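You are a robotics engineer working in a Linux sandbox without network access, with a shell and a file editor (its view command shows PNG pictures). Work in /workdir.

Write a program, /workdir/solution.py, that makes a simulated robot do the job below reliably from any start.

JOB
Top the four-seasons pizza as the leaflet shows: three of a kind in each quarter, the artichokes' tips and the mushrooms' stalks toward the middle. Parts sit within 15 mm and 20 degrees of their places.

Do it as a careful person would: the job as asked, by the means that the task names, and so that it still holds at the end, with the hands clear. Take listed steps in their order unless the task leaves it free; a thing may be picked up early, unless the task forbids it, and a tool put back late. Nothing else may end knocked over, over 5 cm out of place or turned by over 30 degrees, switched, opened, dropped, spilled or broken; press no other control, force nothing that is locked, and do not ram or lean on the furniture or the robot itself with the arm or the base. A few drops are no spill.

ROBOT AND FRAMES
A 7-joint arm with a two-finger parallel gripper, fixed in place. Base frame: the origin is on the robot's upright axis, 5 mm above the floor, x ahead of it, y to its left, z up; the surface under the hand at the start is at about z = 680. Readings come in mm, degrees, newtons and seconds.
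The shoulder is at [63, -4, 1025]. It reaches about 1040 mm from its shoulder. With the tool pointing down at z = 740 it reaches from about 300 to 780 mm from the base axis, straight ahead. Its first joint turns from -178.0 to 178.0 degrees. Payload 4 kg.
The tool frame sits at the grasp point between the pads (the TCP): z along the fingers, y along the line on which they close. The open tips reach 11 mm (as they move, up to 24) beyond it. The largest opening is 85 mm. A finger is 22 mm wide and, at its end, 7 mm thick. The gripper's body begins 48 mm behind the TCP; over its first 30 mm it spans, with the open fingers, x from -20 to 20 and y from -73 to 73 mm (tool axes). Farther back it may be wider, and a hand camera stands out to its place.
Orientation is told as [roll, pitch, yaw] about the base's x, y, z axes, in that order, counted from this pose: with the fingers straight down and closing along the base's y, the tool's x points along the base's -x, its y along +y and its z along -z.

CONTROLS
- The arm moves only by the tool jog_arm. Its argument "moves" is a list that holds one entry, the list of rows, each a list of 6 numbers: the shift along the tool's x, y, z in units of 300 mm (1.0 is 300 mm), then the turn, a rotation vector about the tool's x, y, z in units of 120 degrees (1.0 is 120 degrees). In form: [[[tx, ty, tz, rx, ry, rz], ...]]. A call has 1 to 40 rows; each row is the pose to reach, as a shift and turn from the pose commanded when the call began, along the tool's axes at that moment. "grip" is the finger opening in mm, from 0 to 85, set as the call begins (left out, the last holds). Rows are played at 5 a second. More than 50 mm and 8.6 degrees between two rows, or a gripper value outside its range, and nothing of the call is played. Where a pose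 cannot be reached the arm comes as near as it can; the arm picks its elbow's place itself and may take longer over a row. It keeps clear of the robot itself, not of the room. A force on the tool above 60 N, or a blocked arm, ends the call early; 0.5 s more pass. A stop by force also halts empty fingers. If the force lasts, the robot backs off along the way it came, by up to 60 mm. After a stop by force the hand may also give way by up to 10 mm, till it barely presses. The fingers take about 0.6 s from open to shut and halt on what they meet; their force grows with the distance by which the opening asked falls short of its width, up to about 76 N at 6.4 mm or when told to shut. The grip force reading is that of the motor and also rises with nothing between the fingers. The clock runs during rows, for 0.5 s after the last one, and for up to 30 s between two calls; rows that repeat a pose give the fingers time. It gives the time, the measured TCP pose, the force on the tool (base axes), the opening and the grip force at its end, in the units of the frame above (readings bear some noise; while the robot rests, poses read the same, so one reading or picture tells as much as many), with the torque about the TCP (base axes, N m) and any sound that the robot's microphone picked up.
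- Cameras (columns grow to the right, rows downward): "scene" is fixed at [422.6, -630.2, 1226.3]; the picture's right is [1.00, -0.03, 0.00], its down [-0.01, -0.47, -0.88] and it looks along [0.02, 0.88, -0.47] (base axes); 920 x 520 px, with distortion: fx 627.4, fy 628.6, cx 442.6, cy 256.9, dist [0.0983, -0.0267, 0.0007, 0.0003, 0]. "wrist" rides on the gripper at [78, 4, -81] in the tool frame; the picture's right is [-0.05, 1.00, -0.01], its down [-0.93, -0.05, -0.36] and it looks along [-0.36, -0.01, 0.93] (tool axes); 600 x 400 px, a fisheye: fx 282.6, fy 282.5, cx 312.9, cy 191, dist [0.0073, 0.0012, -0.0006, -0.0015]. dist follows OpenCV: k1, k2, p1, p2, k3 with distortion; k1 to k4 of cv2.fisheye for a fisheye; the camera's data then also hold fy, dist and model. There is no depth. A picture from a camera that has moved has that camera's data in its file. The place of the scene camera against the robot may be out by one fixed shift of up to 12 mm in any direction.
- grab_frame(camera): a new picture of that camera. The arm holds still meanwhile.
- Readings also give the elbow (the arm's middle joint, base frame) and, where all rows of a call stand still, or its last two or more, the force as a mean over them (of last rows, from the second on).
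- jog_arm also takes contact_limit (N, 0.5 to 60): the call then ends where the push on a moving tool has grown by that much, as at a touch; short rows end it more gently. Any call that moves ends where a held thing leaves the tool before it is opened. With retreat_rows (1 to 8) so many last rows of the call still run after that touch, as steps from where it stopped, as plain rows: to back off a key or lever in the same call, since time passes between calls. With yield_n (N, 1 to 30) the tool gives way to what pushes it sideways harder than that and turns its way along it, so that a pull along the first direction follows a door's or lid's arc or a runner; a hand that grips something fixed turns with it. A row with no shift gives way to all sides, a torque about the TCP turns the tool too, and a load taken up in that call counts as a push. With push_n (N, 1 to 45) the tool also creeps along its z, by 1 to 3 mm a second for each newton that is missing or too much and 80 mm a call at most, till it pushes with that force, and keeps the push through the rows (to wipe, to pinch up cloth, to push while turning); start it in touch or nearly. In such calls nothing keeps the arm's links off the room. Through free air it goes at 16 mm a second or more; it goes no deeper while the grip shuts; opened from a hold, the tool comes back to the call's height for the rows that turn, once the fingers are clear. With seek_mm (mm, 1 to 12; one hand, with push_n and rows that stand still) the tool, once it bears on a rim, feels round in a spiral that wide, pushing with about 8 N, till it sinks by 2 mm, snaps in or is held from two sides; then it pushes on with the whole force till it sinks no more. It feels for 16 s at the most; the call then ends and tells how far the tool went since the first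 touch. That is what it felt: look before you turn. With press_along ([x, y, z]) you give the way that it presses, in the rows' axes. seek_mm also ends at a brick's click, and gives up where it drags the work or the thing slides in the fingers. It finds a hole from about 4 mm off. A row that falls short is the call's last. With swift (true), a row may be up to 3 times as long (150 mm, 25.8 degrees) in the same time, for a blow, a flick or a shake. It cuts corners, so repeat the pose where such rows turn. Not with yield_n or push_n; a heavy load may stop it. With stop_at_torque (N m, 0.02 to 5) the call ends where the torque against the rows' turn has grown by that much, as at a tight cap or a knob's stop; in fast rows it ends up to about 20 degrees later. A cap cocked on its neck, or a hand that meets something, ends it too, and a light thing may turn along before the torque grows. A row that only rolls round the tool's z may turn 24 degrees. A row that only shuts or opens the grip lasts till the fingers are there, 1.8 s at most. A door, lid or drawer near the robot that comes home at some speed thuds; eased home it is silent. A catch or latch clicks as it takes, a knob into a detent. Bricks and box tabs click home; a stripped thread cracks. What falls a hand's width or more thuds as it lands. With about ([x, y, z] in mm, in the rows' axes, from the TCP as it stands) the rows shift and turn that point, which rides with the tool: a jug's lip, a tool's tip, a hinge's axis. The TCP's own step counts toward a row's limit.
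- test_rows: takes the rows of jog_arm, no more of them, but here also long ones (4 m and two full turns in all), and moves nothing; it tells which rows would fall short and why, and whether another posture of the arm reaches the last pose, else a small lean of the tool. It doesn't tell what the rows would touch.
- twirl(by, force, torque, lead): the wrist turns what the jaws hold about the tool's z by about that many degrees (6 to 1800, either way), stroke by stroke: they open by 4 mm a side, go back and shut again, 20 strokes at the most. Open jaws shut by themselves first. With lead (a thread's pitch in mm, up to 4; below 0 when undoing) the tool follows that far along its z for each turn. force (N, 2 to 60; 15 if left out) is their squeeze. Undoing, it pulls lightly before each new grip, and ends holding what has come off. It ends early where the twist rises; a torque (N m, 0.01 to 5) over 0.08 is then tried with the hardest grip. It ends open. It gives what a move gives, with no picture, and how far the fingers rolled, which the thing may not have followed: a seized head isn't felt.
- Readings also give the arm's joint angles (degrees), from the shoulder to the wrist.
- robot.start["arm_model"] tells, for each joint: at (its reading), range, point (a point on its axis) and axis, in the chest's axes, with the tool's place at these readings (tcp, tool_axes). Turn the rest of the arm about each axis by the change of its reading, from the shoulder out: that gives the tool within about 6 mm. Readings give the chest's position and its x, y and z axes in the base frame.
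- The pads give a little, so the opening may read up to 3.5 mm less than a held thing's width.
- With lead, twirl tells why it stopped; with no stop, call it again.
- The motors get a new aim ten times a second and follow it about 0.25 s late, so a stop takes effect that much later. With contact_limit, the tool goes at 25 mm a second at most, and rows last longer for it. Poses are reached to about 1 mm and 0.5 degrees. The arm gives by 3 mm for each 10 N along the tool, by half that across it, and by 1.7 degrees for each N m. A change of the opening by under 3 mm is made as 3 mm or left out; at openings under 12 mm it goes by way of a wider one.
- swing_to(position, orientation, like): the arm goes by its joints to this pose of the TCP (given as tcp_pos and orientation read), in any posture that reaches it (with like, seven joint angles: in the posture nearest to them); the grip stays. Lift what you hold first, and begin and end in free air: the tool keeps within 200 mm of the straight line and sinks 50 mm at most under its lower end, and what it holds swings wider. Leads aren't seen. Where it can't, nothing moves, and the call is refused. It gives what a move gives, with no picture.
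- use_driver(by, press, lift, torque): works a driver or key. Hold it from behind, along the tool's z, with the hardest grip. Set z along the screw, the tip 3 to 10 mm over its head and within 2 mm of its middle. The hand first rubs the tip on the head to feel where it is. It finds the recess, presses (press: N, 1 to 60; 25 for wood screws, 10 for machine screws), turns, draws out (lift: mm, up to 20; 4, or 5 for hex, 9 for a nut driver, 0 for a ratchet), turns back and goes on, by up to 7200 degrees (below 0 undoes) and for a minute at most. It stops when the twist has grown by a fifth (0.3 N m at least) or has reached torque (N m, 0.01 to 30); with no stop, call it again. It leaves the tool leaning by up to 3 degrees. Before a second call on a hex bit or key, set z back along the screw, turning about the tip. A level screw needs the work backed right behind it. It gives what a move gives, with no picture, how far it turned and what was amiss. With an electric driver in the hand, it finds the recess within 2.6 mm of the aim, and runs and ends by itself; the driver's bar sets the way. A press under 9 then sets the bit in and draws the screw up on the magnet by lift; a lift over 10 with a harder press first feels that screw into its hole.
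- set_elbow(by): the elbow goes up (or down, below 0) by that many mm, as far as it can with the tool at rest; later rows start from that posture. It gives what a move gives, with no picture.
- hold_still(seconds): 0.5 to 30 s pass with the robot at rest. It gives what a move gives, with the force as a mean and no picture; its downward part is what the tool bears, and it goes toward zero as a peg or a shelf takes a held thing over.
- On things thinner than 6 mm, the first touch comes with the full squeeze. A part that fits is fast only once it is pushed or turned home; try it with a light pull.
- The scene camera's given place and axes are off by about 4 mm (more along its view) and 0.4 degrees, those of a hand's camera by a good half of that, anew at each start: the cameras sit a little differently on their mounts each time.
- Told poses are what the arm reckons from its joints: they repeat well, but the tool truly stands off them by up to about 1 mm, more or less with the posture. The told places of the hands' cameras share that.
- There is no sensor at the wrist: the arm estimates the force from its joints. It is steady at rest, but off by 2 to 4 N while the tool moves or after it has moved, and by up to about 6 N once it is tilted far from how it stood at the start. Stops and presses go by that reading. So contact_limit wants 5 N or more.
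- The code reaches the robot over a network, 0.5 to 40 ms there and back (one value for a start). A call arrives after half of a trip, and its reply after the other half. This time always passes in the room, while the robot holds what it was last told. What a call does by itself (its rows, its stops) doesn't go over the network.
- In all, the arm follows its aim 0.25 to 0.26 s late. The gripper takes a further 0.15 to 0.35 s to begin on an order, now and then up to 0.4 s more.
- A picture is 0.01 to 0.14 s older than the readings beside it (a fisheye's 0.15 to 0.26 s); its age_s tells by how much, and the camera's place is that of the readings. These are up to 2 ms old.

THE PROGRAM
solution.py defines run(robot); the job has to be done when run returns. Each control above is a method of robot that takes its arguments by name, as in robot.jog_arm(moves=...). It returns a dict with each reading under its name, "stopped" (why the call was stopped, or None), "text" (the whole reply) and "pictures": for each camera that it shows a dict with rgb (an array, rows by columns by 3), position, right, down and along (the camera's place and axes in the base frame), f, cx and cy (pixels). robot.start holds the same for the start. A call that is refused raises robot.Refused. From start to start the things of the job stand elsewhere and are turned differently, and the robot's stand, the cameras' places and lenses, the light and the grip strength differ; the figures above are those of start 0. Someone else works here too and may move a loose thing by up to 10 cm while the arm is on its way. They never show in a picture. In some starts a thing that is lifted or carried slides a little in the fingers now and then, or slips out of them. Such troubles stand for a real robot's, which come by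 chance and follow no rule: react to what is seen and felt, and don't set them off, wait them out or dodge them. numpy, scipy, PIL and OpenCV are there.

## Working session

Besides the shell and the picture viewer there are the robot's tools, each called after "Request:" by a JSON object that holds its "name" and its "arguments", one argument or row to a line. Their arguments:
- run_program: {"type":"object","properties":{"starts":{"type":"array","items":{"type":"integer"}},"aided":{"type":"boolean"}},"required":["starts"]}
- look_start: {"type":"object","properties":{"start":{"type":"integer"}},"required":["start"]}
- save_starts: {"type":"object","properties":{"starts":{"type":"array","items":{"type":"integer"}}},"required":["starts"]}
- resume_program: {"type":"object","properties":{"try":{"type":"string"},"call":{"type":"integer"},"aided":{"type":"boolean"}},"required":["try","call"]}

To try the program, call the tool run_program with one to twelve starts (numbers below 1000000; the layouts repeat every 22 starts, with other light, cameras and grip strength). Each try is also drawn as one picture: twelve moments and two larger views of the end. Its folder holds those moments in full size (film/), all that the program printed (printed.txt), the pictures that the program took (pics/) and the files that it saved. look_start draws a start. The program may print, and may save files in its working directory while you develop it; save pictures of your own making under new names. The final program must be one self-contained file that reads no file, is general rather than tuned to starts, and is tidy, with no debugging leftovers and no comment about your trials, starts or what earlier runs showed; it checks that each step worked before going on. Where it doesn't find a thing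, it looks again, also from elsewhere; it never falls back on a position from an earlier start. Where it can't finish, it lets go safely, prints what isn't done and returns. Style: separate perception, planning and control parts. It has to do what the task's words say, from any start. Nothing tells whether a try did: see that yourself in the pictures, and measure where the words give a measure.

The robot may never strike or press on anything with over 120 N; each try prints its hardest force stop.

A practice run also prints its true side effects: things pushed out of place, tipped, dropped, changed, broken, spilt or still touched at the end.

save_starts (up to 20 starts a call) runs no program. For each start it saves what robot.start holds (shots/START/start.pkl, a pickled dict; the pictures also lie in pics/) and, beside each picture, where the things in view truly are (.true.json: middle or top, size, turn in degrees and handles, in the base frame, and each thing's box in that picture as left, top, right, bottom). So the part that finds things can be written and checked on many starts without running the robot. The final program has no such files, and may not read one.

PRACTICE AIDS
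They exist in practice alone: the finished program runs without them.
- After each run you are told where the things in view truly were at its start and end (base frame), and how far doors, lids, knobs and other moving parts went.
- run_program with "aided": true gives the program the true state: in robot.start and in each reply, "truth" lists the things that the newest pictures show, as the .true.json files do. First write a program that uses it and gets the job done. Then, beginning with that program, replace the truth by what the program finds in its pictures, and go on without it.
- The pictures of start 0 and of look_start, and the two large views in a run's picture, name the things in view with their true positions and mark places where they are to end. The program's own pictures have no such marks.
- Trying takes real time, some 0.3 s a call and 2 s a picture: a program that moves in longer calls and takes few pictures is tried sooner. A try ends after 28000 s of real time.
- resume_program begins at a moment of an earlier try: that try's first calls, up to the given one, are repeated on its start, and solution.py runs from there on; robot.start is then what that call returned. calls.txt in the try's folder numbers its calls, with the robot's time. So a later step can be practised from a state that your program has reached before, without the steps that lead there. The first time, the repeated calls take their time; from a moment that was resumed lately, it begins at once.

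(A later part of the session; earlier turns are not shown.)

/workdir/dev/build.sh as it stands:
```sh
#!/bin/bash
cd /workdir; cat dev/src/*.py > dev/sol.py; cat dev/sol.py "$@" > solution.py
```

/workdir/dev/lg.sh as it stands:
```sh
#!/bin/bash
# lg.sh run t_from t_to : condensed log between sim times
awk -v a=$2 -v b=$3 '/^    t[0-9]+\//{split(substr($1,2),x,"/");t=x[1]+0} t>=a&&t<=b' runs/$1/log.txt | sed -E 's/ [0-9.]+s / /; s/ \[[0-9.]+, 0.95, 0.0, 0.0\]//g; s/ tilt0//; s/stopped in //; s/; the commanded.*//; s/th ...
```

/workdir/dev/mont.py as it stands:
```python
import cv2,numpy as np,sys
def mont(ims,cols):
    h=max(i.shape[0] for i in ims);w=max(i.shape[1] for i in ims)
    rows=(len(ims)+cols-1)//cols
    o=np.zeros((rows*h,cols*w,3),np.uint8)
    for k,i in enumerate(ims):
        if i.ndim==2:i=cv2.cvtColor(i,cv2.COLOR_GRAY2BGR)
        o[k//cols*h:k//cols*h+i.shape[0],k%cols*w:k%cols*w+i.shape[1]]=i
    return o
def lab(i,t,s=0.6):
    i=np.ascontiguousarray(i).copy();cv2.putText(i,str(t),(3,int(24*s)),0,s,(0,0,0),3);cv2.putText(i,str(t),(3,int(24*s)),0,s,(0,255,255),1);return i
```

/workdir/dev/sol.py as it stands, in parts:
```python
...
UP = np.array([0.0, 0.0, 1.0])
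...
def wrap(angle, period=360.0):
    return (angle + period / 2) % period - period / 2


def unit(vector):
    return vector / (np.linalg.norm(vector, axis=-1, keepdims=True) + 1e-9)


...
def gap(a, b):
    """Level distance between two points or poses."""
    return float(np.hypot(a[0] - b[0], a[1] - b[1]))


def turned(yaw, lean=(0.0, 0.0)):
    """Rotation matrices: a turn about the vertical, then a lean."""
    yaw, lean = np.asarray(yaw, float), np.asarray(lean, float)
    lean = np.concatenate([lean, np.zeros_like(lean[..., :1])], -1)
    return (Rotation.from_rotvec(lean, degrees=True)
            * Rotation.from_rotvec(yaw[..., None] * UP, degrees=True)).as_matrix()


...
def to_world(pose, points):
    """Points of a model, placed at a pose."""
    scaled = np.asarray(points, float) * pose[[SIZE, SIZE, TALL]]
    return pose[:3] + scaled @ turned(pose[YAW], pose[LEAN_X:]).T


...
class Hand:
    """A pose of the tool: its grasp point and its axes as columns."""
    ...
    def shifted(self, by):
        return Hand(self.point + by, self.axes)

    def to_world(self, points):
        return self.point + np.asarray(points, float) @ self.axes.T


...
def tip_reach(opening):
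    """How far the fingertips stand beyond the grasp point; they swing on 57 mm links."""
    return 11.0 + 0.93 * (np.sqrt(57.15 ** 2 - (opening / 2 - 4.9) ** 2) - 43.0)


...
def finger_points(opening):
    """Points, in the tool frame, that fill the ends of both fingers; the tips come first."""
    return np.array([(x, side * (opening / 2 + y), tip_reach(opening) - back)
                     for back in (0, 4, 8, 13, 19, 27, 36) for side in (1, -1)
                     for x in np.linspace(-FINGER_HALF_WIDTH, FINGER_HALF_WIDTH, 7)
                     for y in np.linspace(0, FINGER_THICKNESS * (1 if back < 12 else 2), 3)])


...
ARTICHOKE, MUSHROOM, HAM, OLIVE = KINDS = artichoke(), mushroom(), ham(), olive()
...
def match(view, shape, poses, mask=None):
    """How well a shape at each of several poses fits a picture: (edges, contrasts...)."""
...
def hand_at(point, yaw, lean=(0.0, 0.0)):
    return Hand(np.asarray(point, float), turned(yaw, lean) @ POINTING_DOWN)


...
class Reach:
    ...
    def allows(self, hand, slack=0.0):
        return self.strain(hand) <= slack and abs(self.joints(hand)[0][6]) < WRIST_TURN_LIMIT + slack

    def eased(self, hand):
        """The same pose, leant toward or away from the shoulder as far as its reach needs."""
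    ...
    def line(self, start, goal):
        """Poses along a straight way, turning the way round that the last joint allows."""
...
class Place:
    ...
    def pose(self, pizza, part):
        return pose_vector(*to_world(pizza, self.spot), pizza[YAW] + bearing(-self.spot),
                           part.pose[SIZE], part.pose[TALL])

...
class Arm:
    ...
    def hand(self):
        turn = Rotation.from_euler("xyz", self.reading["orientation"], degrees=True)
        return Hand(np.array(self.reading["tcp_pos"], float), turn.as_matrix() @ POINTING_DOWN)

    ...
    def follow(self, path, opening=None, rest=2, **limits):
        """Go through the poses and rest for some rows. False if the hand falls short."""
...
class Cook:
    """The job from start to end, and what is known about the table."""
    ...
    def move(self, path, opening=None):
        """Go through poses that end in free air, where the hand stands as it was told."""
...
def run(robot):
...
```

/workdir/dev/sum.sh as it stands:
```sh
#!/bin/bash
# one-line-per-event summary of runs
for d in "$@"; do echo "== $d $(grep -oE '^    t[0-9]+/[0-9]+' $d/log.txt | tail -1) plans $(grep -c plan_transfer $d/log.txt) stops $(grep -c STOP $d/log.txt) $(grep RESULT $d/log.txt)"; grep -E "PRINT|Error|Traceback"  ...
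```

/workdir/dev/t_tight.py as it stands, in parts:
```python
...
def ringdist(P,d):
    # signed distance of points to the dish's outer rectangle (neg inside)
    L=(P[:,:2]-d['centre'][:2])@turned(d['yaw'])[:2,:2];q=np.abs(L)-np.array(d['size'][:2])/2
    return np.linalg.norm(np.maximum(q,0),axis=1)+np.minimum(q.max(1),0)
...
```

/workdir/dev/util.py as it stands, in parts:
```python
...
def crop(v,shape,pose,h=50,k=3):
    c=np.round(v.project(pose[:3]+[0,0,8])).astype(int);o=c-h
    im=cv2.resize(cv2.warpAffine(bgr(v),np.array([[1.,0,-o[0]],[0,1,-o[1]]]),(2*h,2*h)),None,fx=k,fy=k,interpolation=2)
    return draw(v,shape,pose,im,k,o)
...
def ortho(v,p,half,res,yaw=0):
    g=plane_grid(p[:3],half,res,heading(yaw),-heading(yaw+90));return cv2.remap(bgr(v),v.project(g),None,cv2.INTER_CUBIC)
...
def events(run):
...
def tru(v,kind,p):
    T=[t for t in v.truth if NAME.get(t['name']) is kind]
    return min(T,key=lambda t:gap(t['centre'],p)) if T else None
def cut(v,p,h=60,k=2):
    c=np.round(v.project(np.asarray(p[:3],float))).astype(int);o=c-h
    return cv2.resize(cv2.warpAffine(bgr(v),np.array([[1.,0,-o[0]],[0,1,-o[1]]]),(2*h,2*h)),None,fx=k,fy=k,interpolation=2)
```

```bash
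cd /workdir; bash dev/sum.sh runs/015*
```

```text
== runs/015_start11     t652/791 plans 14 stops 2 RESULT 2/1 2/0 1/0 2/1 0/1 2/0 2/6 1/2 0/4 1/1 1/0 1/4
      1 artichoke: it slipped out of the fingers
      1 mushroom: the fingers closed on nothing
      1 All twelve toppings are in their places.
== runs/015_start17     t607/758 plans 13 stops 3 RESULT 1/1 2/1 1/0 2/0 2/1 0/2 2/7 1/0 2/3 1/2 1/5 0/0
      1 artichoke: it slipped out of the fingers
      1 All twelve toppings are in their places.
== runs/015_start20     t751/919 plans 14 stops 2 RESULT 3/2 9/1 2/1 0/0 1/1 2/0 2/5 1/1 2/7 1/1 1/14 3/2
      1 ham rose: its place wasn't reached
      1 ham rose: it wasn't where it had been seen
      1 All twelve toppings are in their places.
== runs/015_start6     t2605/2577 plans 37 stops 22 RESULT 4/1 2/3 2/0 1/1 1/0 45/24 1/3 1/0 1/2 1/3 3/6 2/5
      3 mushroom: it slipped out of the fingers
      3 mushroom: it wasn't where it had been seen
      1 mushroom: the fingers closed on nothing
      2 mushroom: it slipped out of the fingers
      5 mushroom: the fingers closed on nothing
      1 ham rose: it wasn't where it had been seen
      7 mushroom: the fingers closed on nothing
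      1 mushroom: it slipped out of the fingers
      4 mushroom: the fingers closed on nothing
      1 mushroom: it slipped out of the fingers
      1 mushroom: it wasn't where it had been seen
      2 mushroom: the fingers closed on nothing
== runs/015_start7     t2089/2175 plans 47 stops 11 RESULT 3/1 3/1 50/22 2/2 3/1 2/1 2/1 2/1 1/6 1/6 1/3 2/2
      1 artichoke: the fingers closed on nothing
      8 artichoke: it wasn't between the fingers
      1 mushroom: it slipped out of the fingers
      2 mushroom: it wasn't where it had been seen
      1 mushroom: it slipped out of the fingers
      2 mushroom: it wasn't where it had been seen
      2 mushroom: it slipped out of the fingers
      8 artichoke: it wasn't between the fingers
      7 mushroom: it slipped out of the fingers
      8 artichoke: it wasn't between the fingers
      1 Not done: these places are empty or off: artichoke.
== runs/015_start8     t972/1161 plans 58 stops 1 RESULT 2/2 1/1 1/1 2/1 1/1 0/1 3/2 1/5 2/1 1/4 1/30 43/27
     47 olive: it wasn't between the fingers
      1 Not done: these places are empty or off: olive, olive.
```

```bash
cd /workdir; n=$(grep -n "wasn't between" runs/015_start8/log.txt | head -1 | cut -d: -f1); sed -n "$((n-22)),$((n+8))p" runs/015_start8/log.txt | grep -v "^    t" | cut -c1-140; n=$(grep -n "closed on nothing" runs/015_start7/log.txt | head -1 | cut -d: -f1); sed -n "$((n-45)),$((n+10))p" runs/015_start7/log.txt | grep -E "^  [a-zL]|PRINT|STOP" | cut -c1-150 | tail -20
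```

```text
  feel 24.3 24.3 0.12 0.0 0.2 0.2 0.1
  feel 23.9 24.3 0.00 0.0 0.0 0.0 0.0
  feel 23.6 24.0 1.60 1.8 1.3 1.8 1.5
  track[111] 0.1s oliv [572.2, 237.8, 723.9, 171.7] [0.92, 0.95, -0.31, -0.49] s0.70 err [0.2, -0.2] z0.9 yaw1 tilt1
  pizza_in_place[111] 0.0s True
  track[112] 0.1s oliv [572.5, 238.5, 698.1, 169.7] [0.92, 0.95, 0.03, 0.09] s0.62 err [-0.5, -0.5] z0.1 yaw3 tilt0
  measure_part[114] 0.2s oliv [572.7, 238.9, 698.9, 165.2] [0.92, 0.95, 0.0, 0.0] s0.84 err [-0.3, -0.1] z0.9 yaw-2 tilt0
  plan_transfer[114] 0.2s [90.0, 0.0, 0.0, 32.3, 0.0, 0.0]
  track[115] 0.0s oliv [572.0, 239.8, 698.9, 170.4] [0.92, 0.95, 0.0, 0.0] s0.47 err [-1.0, 0.8] z0.9 yaw3 tilt0
PRINT olive: it wasn't between the fingers
  measure_part[117] 0.2s oliv [572.6, 239.1, 698.6, 167.2] [0.92, 0.95, 0.0, 0.0] s0.78 err [-0.4, 0.1] z0.6 yaw0 tilt0
  plan_transfer[117] 0.2s [90.0, 0.0, 0.0, 32.3, 0.0, 0.0]
  track[118] 0.0s oliv [571.9, 239.4, 698.6, 172.2] [0.92, 0.95, 0.0, 0.0] s0.50 err [-1.1, 0.4] z0.6 yaw5 tilt0
PRINT olive: it wasn't between the fingers
  track[50] 0.1s arti [418.4, 375.6, 850.2, 165.7] [1.0, 0.95, -0.2, 0.04] s0.77 err [1.4, -0.4] z2.2 yaw-1 tilt0
  measure_part[52] 0.8s arti [229.6, 537.9, 842.4, 68.4] [1.0, 0.95, 0.0, 0.0] s0.79 err [0.6, -0.1] z1.4 yaw0 tilt0
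  plan_transfer[52] 0.3s [130.0, 0.0, 5.0, 44.7, 0.0, 28.6]
  track[53] 0.0s arti [229.3, 537.4, 842.4, 67.1] [1.0, 0.95, 0.0, 0.0] s0.77 err [0.3, -0.6] z1.4 yaw-1 tilt0
  track[54] 0.0s arti [229.3, 537.4, 842.4, 67.2] [1.0, 0.95, 0.0, 0.0] s0.77 err [0.3, -0.6] z1.4 yaw-1 tilt0
  feel 36.6 36.8 0.03 0.1 0.0 0.0 0.0
  feel 36.3 36.8 0.03 0.0 0.0 0.1 0.0
  feel 35.9 35.7 0.05 0.1 0.0 0.0 0.1
  feel 35.6 35.7 0.12 0.1 0.1 0.2 0.1
  feel 35.2 34.8 0.05 0.0 0.1 0.0 0.1
  feel 34.9 34.8 0.00 0.0 0.0 0.0 0.0
  feel 34.5 34.8 0.03 0.0 0.1 0.0 0.0
  feel 34.2 33.6 0.05 0.0 0.1 0.0 0.1
  feel 33.8 33.6 0.03 0.0 0.1 0.0 0.0
  feel 33.5 33.6 0.05 0.1 0.0 0.0 0.1
PRINT artichoke: the fingers closed on nothing
  measure_part[56] 0.8s arti [229.0, 535.2, 840.6, 73.9] [1.0, 0.95, 0.0, 0.0] s0.78 err [-1.0, -1.8] z-0.4 yaw-1 tilt0
  plan_transfer[56] 0.3s [155.0, 0.0, 0.0, 57.3, 0.0, 21.2]
  track[57] 0.0s arti [229.1, 536.3, 840.6, 74.1] [1.0, 0.95, 0.0, 0.0] s0.80 err [-0.9, -0.7] z-0.4 yaw-1 tilt0
  track[58] 0.0s arti [228.7, 536.0, 840.6, 73.8] [1.0, 0.95, 0.0, 0.0] s0.77 err [-1.3, -1.0] z-0.4 yaw-1 tilt0
```

```bash
cd /workdir; n=$(grep -n "wasn't between" runs/015_start7/log.txt | head -1 | cut -d: -f1); sed -n "$((n-10)),$((n+1))p" runs/015_start7/log.txt | grep -E "^  [a-zL]|PRINT|STOP" | cut -c1-150; cat > dev/t_a.py <<'E'
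from util import *
ims=[]
V,E=events('015_start8')
for n,a,r in E:
    if n=='track' and a[0].id in(111,112,115,118):
        v=a[0];ims.append(lab(crop(v,r.kind.shapes[0],r.pose,45,3),f"{v.id} {match(v,r.kind.shapes[0],r.pose[None])[0]}"))
V,E=events('015_start7');k=0
for i,(n,a,r) in enumerate(E):
    if n=='track' and r.kind is ARTICHOKE and gap(r.pose,(274,780))<15 and k<4:
        v=a[0];k+=1;ims.append(lab(cv2.resize(crop(v,r.kind.shapes[0],r.pose,68,2),(270,270)),f"{v.id} {match(v,r.kind.shapes[0],r.pose[None])[0]}"))
cv2.imwrite('view/a.jpg',mont(ims,4))
E
python3 dev/t_a.py
```

```text
  measure_part[62] 0.8s arti [274.1, 780.1, 839.6, 314.0] [1.0, 0.95, 0.0, 0.0] s0.77 err [0.1, 0.1] z3.6 yaw-0 tilt0
  plan_transfer[62] 0.1s [180.0, -26.0, 0.0, 59.3, 0.0, 122.0]
  track[63] 0.0s arti [270.6, 777.9, 839.6, 311.6] [1.0, 0.95, 0.0, 0.0] s0.53 err [-3.4, -2.1] z3.6 yaw-2 tilt0
  track[64] 0.0s arti [269.5, 774.9, 839.6, 310.1] [1.0, 0.95, 0.0, 0.0] s0.43 err [-4.5, -5.1] z3.6 yaw-4 tilt0
PRINT artichoke: it wasn't between the fingers
```

View /workdir/view/a.jpg

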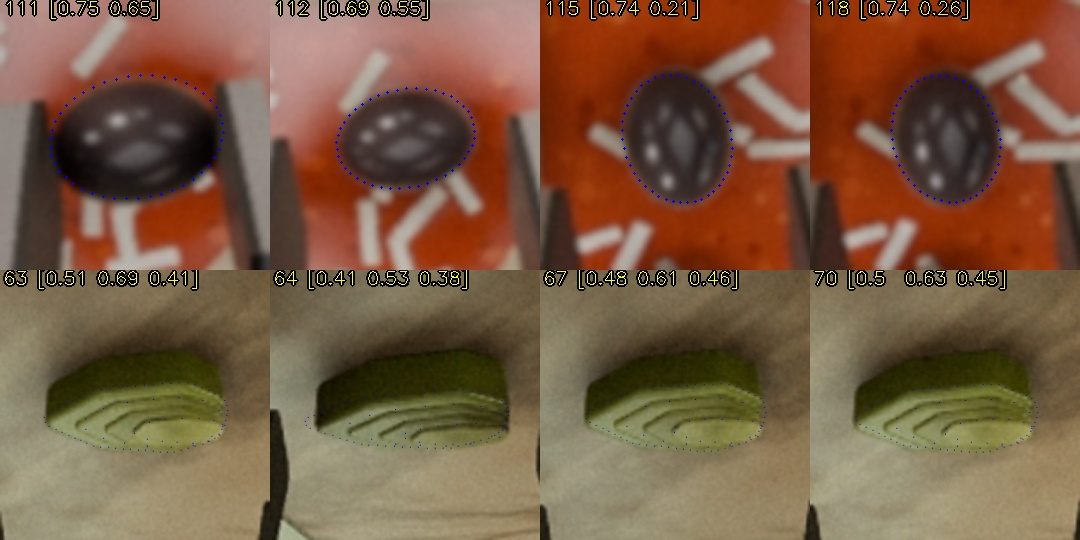

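```bash
cd /workdir; cat > dev/takes.py <<'E'
import re,glob,sys
# one line per grasp attempt; -a: all, else only those with trouble
ALL='-a' in sys.argv
for f in sorted(sum((glob.glob(f'runs/{a}/log.txt') for a in sys.argv[1:] if a[0]!='-'),[])):
    print('==',f[5:-8]);cur=None;t=0;mp='';out=[]
    for l in open(f):
        m=re.match(r'\s+t(\d+)/',l)
        if m:t=int(m[1])
        if 'measure_part' in l:
            m=re.search(r's (\w+) +\[(\S+), (\S+), .* s([-\d.]+)(?: err \[.*?\] (z\S+))?',l);mp=f"{m[1]} {float(m[2]):.0f},{float(m[3]):.0f} s{m[4]} {m[5] or ''}"
            if cur:out.append(cur);cur=None
        if 'plan_transfer' in l:cur=[f't{t} {mp}',re.sub(r'\.\d|,','',l.split('s ',1)[1].strip())];n=0
        elif cur is None:
            if 'PRINT' in l or 'Error' in l:out.append([f't{t} {mp}','P:'+l[6:].strip()[-40:]])
            if 'STOP' in l:out.append([f't{t}','STOP'+l.split('STOP')[1][11:70]])
        elif 'LEFT' in l:cur.append('L'+l.split()[1])
        elif l.startswith('  feel'):
            w=l.split();n+=1
            if cur[-1][0]=='f':cur.pop()
            else:n=1
            cur.append(f"f{n}:{w[3]}"+'!'*('!' in l))
        elif '  track' in l:cur.append(re.search(r' s(-?\d\.\d+)',l)[1].lstrip('0'))
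        elif 'STOP' in l:cur.append('!left' if 'left the' in l else '!touch' if 'changed by' in l else '!'+l.split('STOP')[1][11:60])
        elif 'False' in l:cur.append('!pizza')
        elif 'FILL' in l or 'follow_pizza' in l:out.append(cur);cur=None
        elif 'PRINT' in l:cur.append('P:'+l.strip()[-18:]);out.append(cur);cur=None
    last=None
    for c in out:
        s=' '.join(c)
        if (ALL or re.search(r'P:|!| L\d|STOP',s)) and c[1:2]+c[-1:]!=last:print(s[:170])
        last=c[1:2]+c[-1:]
E
python3 dev/takes.py 015_start11 015_start17 015_start20 015_start6 015_start7 | grep -v "tween the fingers"
```

```text
== 015_start11
t160 arti 649,390 s0.76 z0.7 [90 10 0 32 0 39] .72 L4.1 .69 f2:0.58 .19 f1:0.08 P:out of the fingers
t213 arti 649,390 s0.76 z-0.1 [90 10 0 32 0 39] .72 !touch L4.8 .69 f5:1.52 .56 .79
t375 mush 646,-344 s0.79 z2.7 [90 0 0 47 0 9] .82 .82 !left f1:0.05 P: closed on nothing
t652 oliv 297,579 s0.90 z2.3 P:All twelve toppings are in their places.
== 015_start17
t198 arti 414,525 s0.69 z-1.4 [270 0 0 33 0 30] .74 .61 f1:4.33 .34 f1:0.05 P:out of the fingers
t316 mush 495,-84 s0.77 z0.7 [270 0 0 48 0 4] .79 .79 !left f1:0.62 .75 .84
t347 mush 680,78 s0.78 z0.6 [232 0 0 35 0 31] .79 !touch L4.8 .75 f2:0.42 .69 .77
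t531 oliv 261,581 s0.82 z0.9 [270 0 5 22 0 32] .79 !touch L4.6 .75 f3:0.83 .88 .86
t607 oliv 272,526 s0.82 z-0.6 P:All twelve toppings are in their places.
== 015_start20
t439 ham 348,-753 s0.61 z-0.6 [80 42 0 45 0 14] .78 .78 f2:1.02 .72 !pizza
t491 ham 348,-753 s0.61 z-0.6 P:ham rose: its place wasn't reached
t501 STOP row 5: the force on the tool changed by as much as was ask
t518 ham 414,-356 s0.08 z159.0 P:m rose: it wasn't where it had been seen
t646 oliv 531,53 s0.83 z-0.2 [270 0 0 23 0 34] .73 !touch L5.9 .73 f4:1.83 .79 .59
t751 oliv 337,-270 s0.79 z1.2 P:All twelve toppings are in their places.
== 015_start6
t219 mush 763,308 s0.79 z0.3 [270 10 0 51 0 9] .81 .80 !left f1:0.53 .75 .82
t248 mush 506,259 s0.72 z-0.5 [128 0 0 42 0 19] .79 .76 f1:3.83 .41 f1:0.10 P:out of the fingers
t299 mush 503,260 s0.77 z0.3 [128 0 0 47 0 14] .77 .76 f1:3.17 .42 f1:0.05 P:out of the fingers
t346 mush 501,261 s0.76 z-0.8 [308 0 0 47 0 14] .75 .76 f1:2.47 .25 f1:0.03 P:out of the fingers
t398 mush 384,494 s0.45 z-9.6 P:shroom: it wasn't where it had been seen
t555 mush 498,260 s0.78 z0.4 [90 0 -5 46 0 22] .79 !touch L5.7 .78 f9:0.08 ! row 1: the force on the tool passed its limit at f1:0.05 P: closed on nothing
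t634 mush 497,260 s0.78 z0.2 [128 0 -5 47 0 25] .78 .76 f1:1.12 .41 f1:0.08 P:out of the fingers
t690 mush 492,259 s0.77 z0.1 [128 0 -5 47 0 28] .79 .77 f1:1.07 .41 f1:0.05 P:out of the fingers
t745 mush 485,258 s0.78 z-0.1 [90 0 0 46 0 27] .79 !touch L6.6 .77 f10:0.08 P: closed on nothing
t825 mush 484,257 s0.79 z0.2 [52 0 0 38 0 46] .77 !touch L6.3 .78 f10:0.18 P: closed on nothing
t902 mush 485,259 s0.80 z0.1 [128 0 -5 42 0 53] .80 !touch L6.3 .77 f10:0.08 P: closed on nothing
t979 mush 485,258 s0.78 z0.1 [270 0 0 46 0 58] .77 !touch L6.3 .77 f10:0.08 P: closed on nothing
t1059 mush 485,258 s0.80 z-0.9 [22 0 -5 41 0 56] .76 !touch L7.4 .77 f10:0.10 P: closed on nothing
t1211 ham 550,387 s0.11 z-17.1 P:m rose: it wasn't where it had been seen
t1366 mush 486,259 s0.79 z-0.5 [128 0 -5 42 0 34] .79 !touch L6.9 .78 f10:0.25 P: closed on nothing
t1446 mush 485,258 s0.77 z0.5 [90 0 0 46 0 33] .78 !touch L5.4 .77 f10:0.08 P: closed on nothing
t1524 mush 486,258 s0.80 z0.4 [52 0 5 38 0 41] .78 !touch L6.1 .77 f10:0.08 P: closed on nothing
t1600 mush 486,258 s0.74 z-1.1 [22 0 -5 41 0 47] .75 !touch L7.5 .75 f10:0.05 P: closed on nothing
t1677 mush 488,260 s0.76 z-1.1 [52 0 5 38 0 58] .77 !touch L7.6 .76 f10:0.28 P: closed on nothing
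t1753 mush 488,260 s0.78 z0.6 [128 0 -5 42 0 63] .79 !touch L6.1 .76 f10:0.08 P: closed on nothing
t1831 mush 488,260 s0.78 z0.0 [90 0 0 43 0 69] .77 !touch L6.4 .76 f10:0.05 P: closed on nothing
t1908 mush 488,259 s0.79 z0.4 [180 0 0 43 0 77] .79 .77 f1:4.22 .30 f1:0.03 P:out of the fingers
t1964 mush 476,263 s0.79 z-0.5 [52 0 5 42 0 33] .75 !touch L6.8 .75 f10:0.10 P: closed on nothing
t2047 mush 479,259 s0.78 z0.1 [90 0 0 43 0 38] .78 !touch L6.4 .80 f10:0.05 P: closed on nothing
t2123 mush 480,261 s0.79 z-0.3 [128 0 -5 38 0 54] .77 !touch L6.6 .76 f10:0.03 P: closed on nothing
t2200 mush 481,261 s0.79 z0.2 [52 0 5 38 0 63] .74 !touch L6.1 .76 f10:0.08 P: closed on nothing
t2278 mush 483,258 s0.80 z1.8 [22 0 -5 41 0 48] .78 !touch L4.6 .77 f6:0.50 .29 f1:0.08 P:out of the fingers
t2354 mush 349,478 s0.48 z-10.6 P:shroom: it wasn't where it had been seen
t2443 mush 484,258 s0.77 z-0.9 [22 0 -5 41 0 52] .78 !touch L7.5 .77 f10:0.08 P: closed on nothing
t2525 mush 485,258 s0.77 z0.2 [90 0 0 46 0 59] .77 !touch L5.5 .77 f10:0.25 P: closed on nothing
t2605 mush 485,258 s0.77 z0.2 P:these places are empty or off: mushroom.
== 015_start7
t162 arti 230,538 s0.79 z1.4 [130 0 5 44 0 28] .77 .77 f10:0.05 P: closed on nothing
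t534 mush 482,100 s0.81 z2.4 [90 0 0 48 0 29] .78 !touch L4.3 .78 f8:0.65 .42 f1:0.05 P:out of the fingers
t632 mush 368,290 s0.31 z-18.7 P:shroom: it wasn't where it had been seen
t736 mush 479,97 s0.81 z2.3 [90 0 0 48 0 27] .79 !touch L4.5 .80 f2:0.47 .42 f1:0.03 P:out of the fingers
t788 mush 376,291 s0.39 z-13.3 P:shroom: it wasn't where it had been seen
t893 mush 478,99 s0.80 z2.2 [232 0 0 43 0 32] .81 !touch L4.5 .79 f1:0.43 .25 f1:0.08 P:out of the fingers
t946 mush 477,99 s0.80 z2.3 [232 0 0 40 0 35] .81 !touch L4.6 .78 f7:0.47 .22 f1:0.08 P:out of the fingers
t1468 mush 473,99 s0.79 z1.9 [202 0 5 46 0 32] .79 !touch L5.0 .77 f1:0.68 .30 f1:0.03 P:out of the fingers
t1523 mush 472,100 s0.78 z1.8 [22 0 -5 46 0 28] .79 !touch L4.9 .76 f1:0.47 .29 f1:0.12 P:out of the fingers
t1574 mush 473,100 s0.79 z2.3 [202 0 5 46 0 34] .80 !touch L4.4 .77 f1:0.58 .32 f1:0.03 P:out of the fingers
t1624 mush 470,102 s0.78 z1.6 [202 0 5 46 0 28] .81 !touch L5.2 .79 f2:0.80 .29 f1:0.05 P:out of the fingers
t1682 mush 469,102 s0.79 z1.8 [22 0 -5 46 0 29] .78 !touch L5.2 .77 f2:0.53 .27 f1:0.05 P:out of the fingers
t1741 mush 470,101 s0.78 z2.0 [22 0 -5 46 0 37] .78 !touch L4.7 .75 f1:0.60 .27 f1:0.08 P:out of the fingers
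t2089 arti 274,780 s0.78 z2.8 P:hese places are empty or off: artichoke.
```

```bash
cd /workdir; N=12 bash dev/lg.sh 015_start6 248 266 120; cat > dev/t_a.py <<'E'
from util import *
from t_tight import ringdist
ims=[]
for run,p,ks in(('015_start6',(506,259),(0,)),('015_start6',(485,258),(0,)),('015_start7',(482,100),(0,)),('015_start17',(414,525),(0,))):
    V,E=events(run)
    I=[i for i,(n,a,r) in enumerate(E) if n=='measure_part' and gap(r.pose,p)<3]
    for k in ks:
        i=I[k];r=E[i][2];v=E[i][1][0][0];ims.append(lab(cv2.resize(ortho(v,r.pose[:3]+[0,0,10],50,.37),(280,280)),run[4:]))
        d=min([t for t in v.truth if 'dish' in t['name']],key=lambda d:ringdist(r.pose[None],d)[0]);print(d,tru(v,r.kind,r.pose))
        v=E[i+3][1][0];ims.append(cut(v,r.pose[:3]+[0,0,10],140,1))
        F=v.hand.to_world(finger_points(v.opening)[:42]);print(ringdist(F,d).reshape(2,-1).max(1),ringdist(F,d).reshape(2,-1).min(1),F[:,2].min())
        for q in F:cv2.circle(ims[-2],tuple(np.round((q[:2]-r.pose[:2])*(1,-1)*2.8+140).astype(int)),1,(0,255,0),-1)
cv2.imwrite('view/a.jpg',mont(ims,4))
E
python3 dev/t_a.py
```

```text
t248 [470.5 306.3 803.8] y101 l0 w43.1/43.2 g0.0 F[1.0 -0.9 -2.1]  
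mp[70] mush [505.6 259.0 707.5 215.3] s0.72 err [-0.4 -1.0] z-0.5 yaw-1 tilt1
plan[70] [128.0 0.0 0.0 42.1 0.0 19.2]
t255 [505.9 258.1 762.8] y-107 l0 w42.1/43.2 g0.1 F[0.4 -0.9 -0.2]  
track[71] mush [506.1 259.1 707.5 216.1] s0.79 err [0.1 -0.9] z-0.5 yaw0 tilt1
t258 [507.4 259.0 734.0] y-106 l0 w42.1/43.2 g0.0 F[0.5 -0.1 -1.3]  
t259 [507.5 258.7 735.5] y-106 l0 w42.1/43.2 g0.0 F[0.2 -0.4 -1.6]  
track[72] mush [505.5 259.3 707.5 216.0] s0.76 err [-0.5 -0.7] z-0.5 yaw-0 tilt1
t261 [507.9 258.8 735.9] y-106 l0 w32.5/33.6 g4.1 F[1.7 -1.4 0.1]  
feel 32.5 33.6 3.83 3.6 3.8 4.4 3.5
t266 [508.1 258.9 767.6] y-106 l0 w32.5/32.9 g0.0 F[0.3 -1.0 -0.7]  
{'name': 'mushroom dish', 'centre': [520.0, 353.0, 711.0], 'size': [90.0, 229.0, 14.0], 'yaw': -23.0, 'tilt': 0, 'foot_top_z': [704.0, 718.0]} {'name': 'mushroom slice', 'centre': [506.0, 260.0, 714.0], 'size': [35.0, 39.0, 11.0], 'yaw': -144.0, 'tilt': 1, 'foot_top_z': [708.0, 720.0]}
[10.09 -8.31] [  0.39 -31.02] 713.6603099630737
{'name': 'mushroom dish', 'centre': [502.0, 352.0, 711.0], 'size': [90.0, 229.0, 14.0], 'yaw': -26.0, 'tilt': 0, 'foot_top_z': [704.0, 718.0]} {'name': 'mushroom slice', 'centre': [485.0, 258.0, 714.0], 'size': [35.0, 39.0, 11.0], 'yaw': 173.0, 'tilt': 1, 'foot_top_z': [708.0, 720.0]}
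[  8.49 -13.43] [ -3.34 -36.51] 720.0019796976874
{'name': 'mushroom dish', 'centre': [527.0, 194.0, 844.0], 'size': [106.0, 255.0, 14.0], 'yaw': -42.0, 'tilt': 0, 'foot_top_z': [836.0, 851.0]} {'name': 'mushroom slice', 'centre': [482.0, 101.0, 847.0], 'size': [37.0, 40.0, 13.0], 'yaw': 64.0, 'tilt': 1, 'foot_top_z': [840.0, 853.0]}
[-5.45  9.8 ] [-28.53  -2.93] 851.9702889353148
{'name': 'artichoke dish', 'centre': [364.0, 459.0, 704.0], 'size': [92.0, 224.0, 13.0], 'yaw': -58.0, 'tilt': 0, 'foot_top_z': [698.0, 710.0]} {'name': 'artichoke quarter', 'centre': [413.0, 526.0, 707.0], 'size': [39.0, 25.0, 12.0], 'yaw': 39.0, 'tilt': 0, 'foot_top_z': [701.0, 713.0]}
[-27.3    9.93] [-41.59  -0.24] 705.5656904508584
```

View /workdir/view/a.jpg

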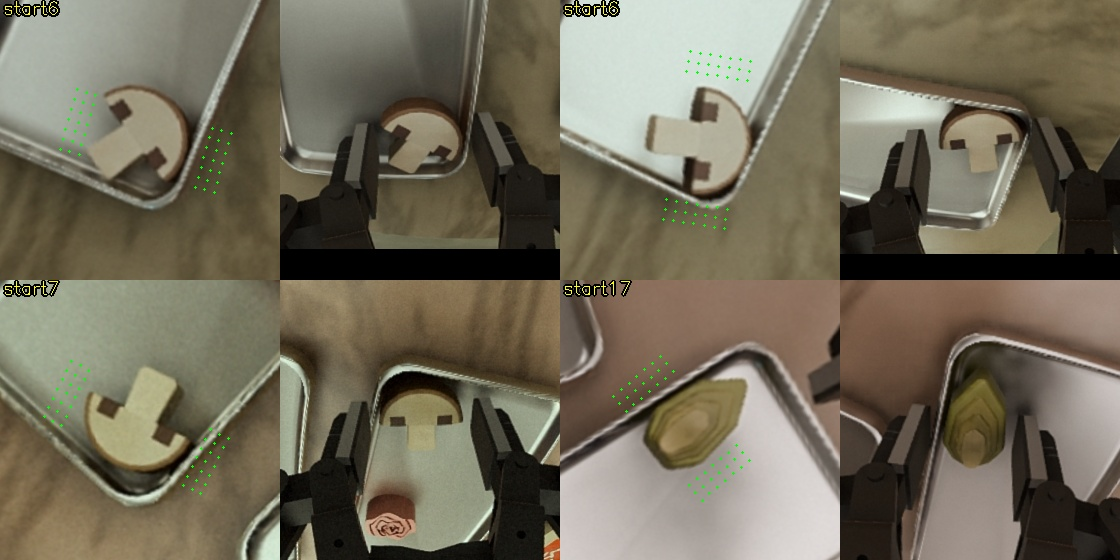

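```bash
cd /workdir; cat > dev/hook_drag.py <<'E'


def run(robot):
    log=open('log.txt','w',buffering=1);c=Cook(robot);arm=c.arm;reach=c.reach
    T=robot.start['truth'];NAME={'artichoke quarter':ARTICHOKE,'mushroom slice':MUSHROOM}
    low=min(t['foot_top_z'][0] for t in T if t['name'] in NAME or t['name']=='olive')
    for t in [t for t in T if t['name'] in NAME and t['foot_top_z'][0]>low+2]:
        kind=NAME[t['name']];D=[d for d in T if 'dish' in d['name']];first=True
        for press in ((1.5,3) if kind is MUSHROOM else (1,2)):
            p=np.r_[t['centre'][:2],t['foot_top_z'][1]+tip_reach(2)]
            O=[h for h in (hand_at(p,t['yaw']+f) for f in(0,180)) if reach.allows(h) and reach.allows(h.shifted(30*UP))]
            if not O:break
            g=O[0]
            if first:
                top=reach.eased(g.shifted(280*UP));h=arm.commanded
                up=reach.eased(Hand(np.r_[h.point[:2],top.point[2]],h.axes))
                c.move(reach.line(h,up)+reach.line(up,top),2)
                D=[d for d in robot.grab_frame(camera='wrist')['truth'] if 'dish' in d['name']]+D
                d=min(D,key=lambda d:gap(d['centre'],p));L=(np.array(d['centre'])-p)@turned(d['yaw']);way=unit(turned(d['yaw'])@(np.sign(L)*(1,1,0)))
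            first=False
            c.move(reach.line(arm.commanded,g.shifted(20*UP)))
            arm.follow([g.shifted(z*UP) for z in(10,5,2,0,-press)]);z0=arm.hand.point[2]-g.point[2]+press;f0=arm.reading['contact_force']
            arm.follow([g.shifted(way*s-press*UP) for s in np.arange(1,6)*2.]);z1=arm.hand.point[2]-g.point[2]+press;mv=(arm.hand.point-g.point)@way
            c.move([g.shifted(way*10+z*UP) for z in(3,20,60)])
            R=robot.grab_frame(camera='wrist')['truth']+robot.grab_frame(camera='scene')['truth']
            n=min([u for u in R if u['name']==t['name']],key=lambda u:gap(u['centre'],p));e=[u for u in R if u['name']==d['name']]
            print(kind.name[:4],press,f"dz {z0:.1f} {z1:.1f} F{f0[2]} hand {mv:.1f} part {(np.array(n['centre'])-t['centre'])@way:.1f} turn {wrap(n['yaw']-t['yaw']):.0f} dish {gap(e[0]['centre'],d['centre']) if e else -1:.0f}",file=log);t=n
E
bash dev/build.sh dev/hook_drag.py
```

```text
(no output)
```

Request:
{"name": "run_program", "arguments": {
  "starts": [6,7,33,17],
  "aided": true
}}

```text
start 6: the program crashed; ended at 42 s after 27 calls; force stops 0; side effects: none; picture: runs/016_start6/film.png
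truly, at the start (base frame, mm): artichoke quarter middle [177.0, 624.0, 714.0], turned -6.0 degrees; artichoke quarter middle [49.0, 508.0, 710.0], turned -70.0 degrees; artichoke quarter middle [228.0, 810.0, 710.0], turned -175.0 degrees; mushroom slice middle [646.0, 315.0, 714.0], turned -178.0 degrees; mushroom slice middle [506.0, 260.0, 714.0], turned -144.0 degrees; mushroom slice middle [763.0, 309.0, 710.0], turned 10.0 degrees; ham rose middle [563.0, 391.0, 715.0], turned -95.0 degrees; ham rose middle [-71.0, 652.0, 711.0], turned 83.0 degrees; ham rose middle [699.0, 379.0, 715.0], turned -27.0 degrees; olive middle [588.0, 160.0, 713.0], turned -126.0 degrees; olive middle [55.0, 671.0, 717.0], turned -120.0 degrees; olive middle [20.0, 664.0, 717.0], turned -79.0 degrees; pizza base middle [349.0, 495.0, 716.0], turned -1.0 degrees; pizza tin middle [349.0, 495.0, 711.0], turned -1.0 degrees; mushroom dish middle [520.0, 353.0, 711.0], turned -23.0 degrees
truly, at the end (base frame, mm): artichoke quarter middle [157.0, 624.0, 714.0], turned -5.0 degrees; artichoke quarter middle [49.0, 508.0, 710.0], turned -70.0 degrees; artichoke quarter middle [228.0, 810.0, 710.0], turned -175.0 degrees; mushroom slice middle [665.0, 314.0, 714.0], turned -178.0 degrees; mushroom slice middle [506.0, 260.0, 714.0], turned -144.0 degrees; mushroom slice middle [763.0, 309.0, 710.0], turned 10.0 degrees; ham rose middle [563.0, 391.0, 715.0], turned -95.0 degrees; ham rose middle [-71.0, 652.0, 711.0], turned 83.0 degrees; ham rose middle [699.0, 379.0, 715.0], turned -27.0 degrees; olive middle [588.0, 160.0, 713.0], turned -126.0 degrees; olive middle [55.0, 671.0, 717.0], turned -120.0 degrees; olive middle [20.0, 664.0, 717.0], turned -79.0 degrees; ham dish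 middle [659.0, 317.0, 711.0], turned -25.0 degrees; mushroom dish middle [520.0, 353.0, 711.0], turned -23.0 degrees; pizza base middle [349.0, 495.0, 716.0], turned -1.0 degrees; pizza tin middle [349.0, 495.0, 711.0], turned -1.0 degrees
Traceback (most recent call last):
  File "solution.py", line 1725, in run
    c.move([g.shifted(way*10+z*UP) for z in(3,20,60)])
    ~~~~~~^^^^^^^^^^^^^^^^^^^^^^^^^^^^^^^^^^^^^^^^^^^^
  File "solution.py", line 1358, in move
    raise Mishap("a move ended early")
<run_path>.Mishap: a move ended early

start 7: the program crashed; ended at 20 s after 12 calls; force stops 0; side effects: none; picture: runs/016_start7/film.png
truly, at the start (base frame, mm): artichoke quarter middle [62.0, 457.0, 843.0], turned 159.0 degrees; artichoke quarter middle [229.0, 538.0, 847.0], turned 68.0 degrees; artichoke quarter middle [274.0, 780.0, 843.0], turned -46.0 degrees; mushroom slice middle [482.0, 101.0, 847.0], turned 64.0 degrees; mushroom slice middle [558.0, 52.0, 847.0], turned 124.0 degrees; mushroom slice middle [599.0, 256.0, 847.0], turned -117.0 degrees; ham rose middle [539.0, 171.0, 849.0], turned -146.0 degrees; ham rose middle [-38.0, 550.0, 845.0], turned -18.0 degrees; ham rose middle [646.0, 80.0, 849.0], turned 172.0 degrees; olive middle [169.0, 742.0, 850.0], turned -128.0 degrees; olive middle [744.0, 88.0, 846.0], turned -71.0 degrees; olive middle [675.0, 344.0, 846.0], turned -109.0 degrees; pizza base middle [375.0, 384.0, 850.0], turned -57.0 degrees; artichoke dish middle [213.0, 559.0, 844.0], turned -42.0 degrees; pizza tin middle [375.0, 384.0, 844.0], turned -57.0 degrees; olive dish middle [106.0, 653.0, 844.0], turned 139.0 degrees
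truly, at the end (base frame, mm): artichoke quarter middle [62.0, 457.0, 843.0], turned 159.0 degrees; artichoke quarter middle [229.0, 547.0, 847.0], turned 68.0 degrees; artichoke quarter middle [274.0, 780.0, 843.0], turned -46.0 degrees; mushroom slice middle [482.0, 101.0, 847.0], turned 64.0 degrees; mushroom slice middle [558.0, 52.0, 847.0], turned 124.0 degrees; mushroom slice middle [599.0, 256.0, 847.0], turned -117.0 degrees; ham rose middle [539.0, 171.0, 849.0], turned -146.0 degrees; ham rose middle [-38.0, 550.0, 845.0], turned -18.0 degrees; ham rose middle [646.0, 80.0, 849.0], turned 172.0 degrees; olive middle [169.0, 742.0, 850.0], turned -128.0 degrees; olive middle [744.0, 88.0, 846.0], turned -71.0 degrees; olive middle [675.0, 344.0, 846.0], turned -109.0 degrees; artichoke dish middle [213.0, 559.0, 844.0], turned -42.0 degrees; olive dish middle [106.0, 653.0, 844.0], turned 139.0 degrees; pizza base middle [375.0, 384.0, 850.0], turned -57.0 degrees; pizza tin middle [375.0, 384.0, 844.0], turned -57.0 degrees
Traceback (most recent call last):
  File "solution.py", line 1725, in run
    c.move([g.shifted(way*10+z*UP) for z in(3,20,60)])
    ~~~~~~^^^^^^^^^^^^^^^^^^^^^^^^^^^^^^^^^^^^^^^^^^^^
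  File "solution.py", line 1358, in move
    raise Mishap("a move ended early")
<run_path>.Mishap: a move ended early

start 33: the program crashed; ended at 26 s after 14 calls; force stops 0; side effects: none; picture: runs/016_start33/film.png
truly, at the start (base frame, mm): artichoke quarter middle [649.0, 388.0, 825.0], turned -157.0 degrees; artichoke quarter middle [677.0, 623.0, 821.0], turned 53.0 degrees; artichoke quarter middle [364.0, 365.0, 821.0], turned 132.0 degrees; mushroom slice middle [645.0, -346.0, 821.0], turned 90.0 degrees; mushroom slice middle [455.0, 714.0, 821.0], turned 110.0 degrees; mushroom slice middle [664.0, -136.0, 825.0], turned -2.0 degrees; ham rose middle [348.0, 461.0, 823.0], turned -167.0 degrees; ham rose middle [422.0, -129.0, 823.0], turned 151.0 degrees; ham rose middle [766.0, -155.0, 823.0], turned 179.0 degrees; olive middle [674.0, -221.0, 829.0], turned -158.0 degrees; olive middle [299.0, 579.0, 825.0], turned 159.0 degrees; olive middle [444.0, -258.0, 825.0], turned 58.0 degrees; pizza base middle [552.0, 156.0, 829.0], turned -91.0 degrees; pizza tin middle [552.0, 156.0, 823.0], turned -91.0 degrees
truly, at the end (base frame, mm): artichoke quarter middle [649.0, 388.0, 825.0], turned -157.0 degrees; artichoke quarter middle [677.0, 623.0, 821.0], turned 53.0 degrees; artichoke quarter middle [364.0, 365.0, 821.0], turned 132.0 degrees; mushroom slice middle [645.0, -346.0, 821.0], turned 90.0 degrees; mushroom slice middle [455.0, 714.0, 821.0], turned 110.0 degrees; mushroom slice middle [647.0, -128.0, 825.0], turned 0.0 degrees; ham rose middle [348.0, 461.0, 823.0], turned -167.0 degrees; ham rose middle [422.0, -129.0, 823.0], turned 151.0 degrees; ham rose middle [766.0, -155.0, 823.0], turned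 179.0 degrees; olive middle [674.0, -221.0, 829.0], turned -158.0 degrees; olive middle [299.0, 579.0, 825.0], turned 159.0 degrees; olive middle [444.0, -258.0, 825.0], turned 58.0 degrees; mushroom dish middle [596.0, -125.0, 822.0], turned -82.0 degrees; olive dish middle [626.0, -258.0, 822.0], turned -79.0 degrees; pizza base middle [552.0, 156.0, 829.0], turned -91.0 degrees; pizza tin middle [552.0, 156.0, 823.0], turned -91.0 degrees
Traceback (most recent call last):
  File "solution.py", line 1725, in run
    c.move([g.shifted(way*10+z*UP) for z in(3,20,60)])
    ~~~~~~^^^^^^^^^^^^^^^^^^^^^^^^^^^^^^^^^^^^^^^^^^^^
  File "solution.py", line 1358, in move
    raise Mishap("a move ended early")
<run_path>.Mishap: a move ended early

start 17: the program crashed; ended at 18 s after 12 calls; force stops 0; side effects: none; picture: runs/016_start17/film.png
truly, at the start (base frame, mm): artichoke quarter middle [225.0, 307.0, 704.0], turned -26.0 degrees; artichoke quarter middle [335.0, 440.0, 707.0], turned 36.0 degrees; artichoke quarter middle [413.0, 526.0, 707.0], turned 39.0 degrees; mushroom slice middle [679.0, 79.0, 707.0], turned 0.0 degrees; mushroom slice middle [413.0, 706.0, 704.0], turned 21.0 degrees; mushroom slice middle [495.0, -85.0, 704.0], turned -31.0 degrees; ham rose middle [452.0, -25.0, 706.0], turned -149.0 degrees; ham rose middle [623.0, -65.0, 709.0], turned -179.0 degrees; ham rose middle [196.0, 617.0, 706.0], turned -41.0 degrees; olive middle [262.0, 581.0, 711.0], turned 49.0 degrees; olive middle [661.0, -155.0, 707.0], turned -46.0 degrees; olive middle [272.0, 526.0, 711.0], turned 126.0 degrees; olive dish middle [262.0, 550.0, 704.0], turned 109.0 degrees; artichoke dish middle [364.0, 459.0, 704.0], turned -58.0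 degrees; portion ring middle [80.0, 718.0, 702.0], turned 0.0 degrees; colour button middle [187.0, 743.0, 705.0], turned -5.0 degrees
truly, at the end (base frame, mm): artichoke quarter middle [225.0, 307.0, 704.0], turned -26.0 degrees; artichoke quarter middle [340.0, 454.0, 707.0], turned 36.0 degrees; artichoke quarter middle [413.0, 526.0, 707.0], turned 39.0 degrees; mushroom slice middle [679.0, 79.0, 707.0], turned 0.0 degrees; mushroom slice middle [413.0, 706.0, 704.0], turned 21.0 degrees; mushroom slice middle [495.0, -85.0, 704.0], turned -31.0 degrees; ham rose middle [452.0, -25.0, 706.0], turned -149.0 degrees; ham rose middle [623.0, -65.0, 709.0], turned -179.0 degrees; ham rose middle [196.0, 617.0, 706.0], turned -41.0 degrees; olive middle [262.0, 581.0, 711.0], turned 49.0 degrees; olive middle [661.0, -155.0, 707.0], turned -46.0 degrees; olive middle [272.0, 526.0, 711.0], turned 126.0 degrees; artichoke dish middle [364.0, 459.0, 704.0], turned -58.0 degrees; olive dish middle [262.0, 550.0, 704.0], turned 109.0 degrees; pizza base middle [473.0, 243.0, 710.0], turned 0.0 degrees; pizza tin middle [473.0, 243.0, 705.0], turned 0.0 degrees
Traceback (most recent call last):
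  File "solution.py", line 1725, in run
    c.move([g.shifted(way*10+z*UP) for z in(3,20,60)])
    ~~~~~~^^^^^^^^^^^^^^^^^^^^^^^^^^^^^^^^^^^^^^^^^^^^
  File "solution.py", line 1358, in move
    raise Mishap("a move ended early")
<run_path>.Mishap: a move ended early
```

```bash
cd /workdir; tail -n 12 runs/016*/log.txt
```

```text
==> runs/016_start17/log.txt <==
arti 1 dz 1.3 1.0 F6.4 hand 10.7 part 8.0 turn 0 dish 0

==> runs/016_start33/log.txt <==
mush 1.5 dz 1.0 1.1 F4.8 hand 9.8 part 10.2 turn 0 dish 0

==> runs/016_start6/log.txt <==
arti 1 dz 0.7 0.6 F0.4 hand 10.3 part 10.9 turn 1 dish 0
arti 2 dz 1.6 1.6 F2.2 hand 9.0 part 9.0 turn 0 dish 0
mush 1.5 dz 0.6 0.5 F-0.8 hand 10.4 part 10.0 turn 0 dish 0

==> runs/016_start7/log.txt <==
arti 1 dz 0.6 0.6 F0.6 hand 9.6 part 1.0 turn 0 dish 0
```

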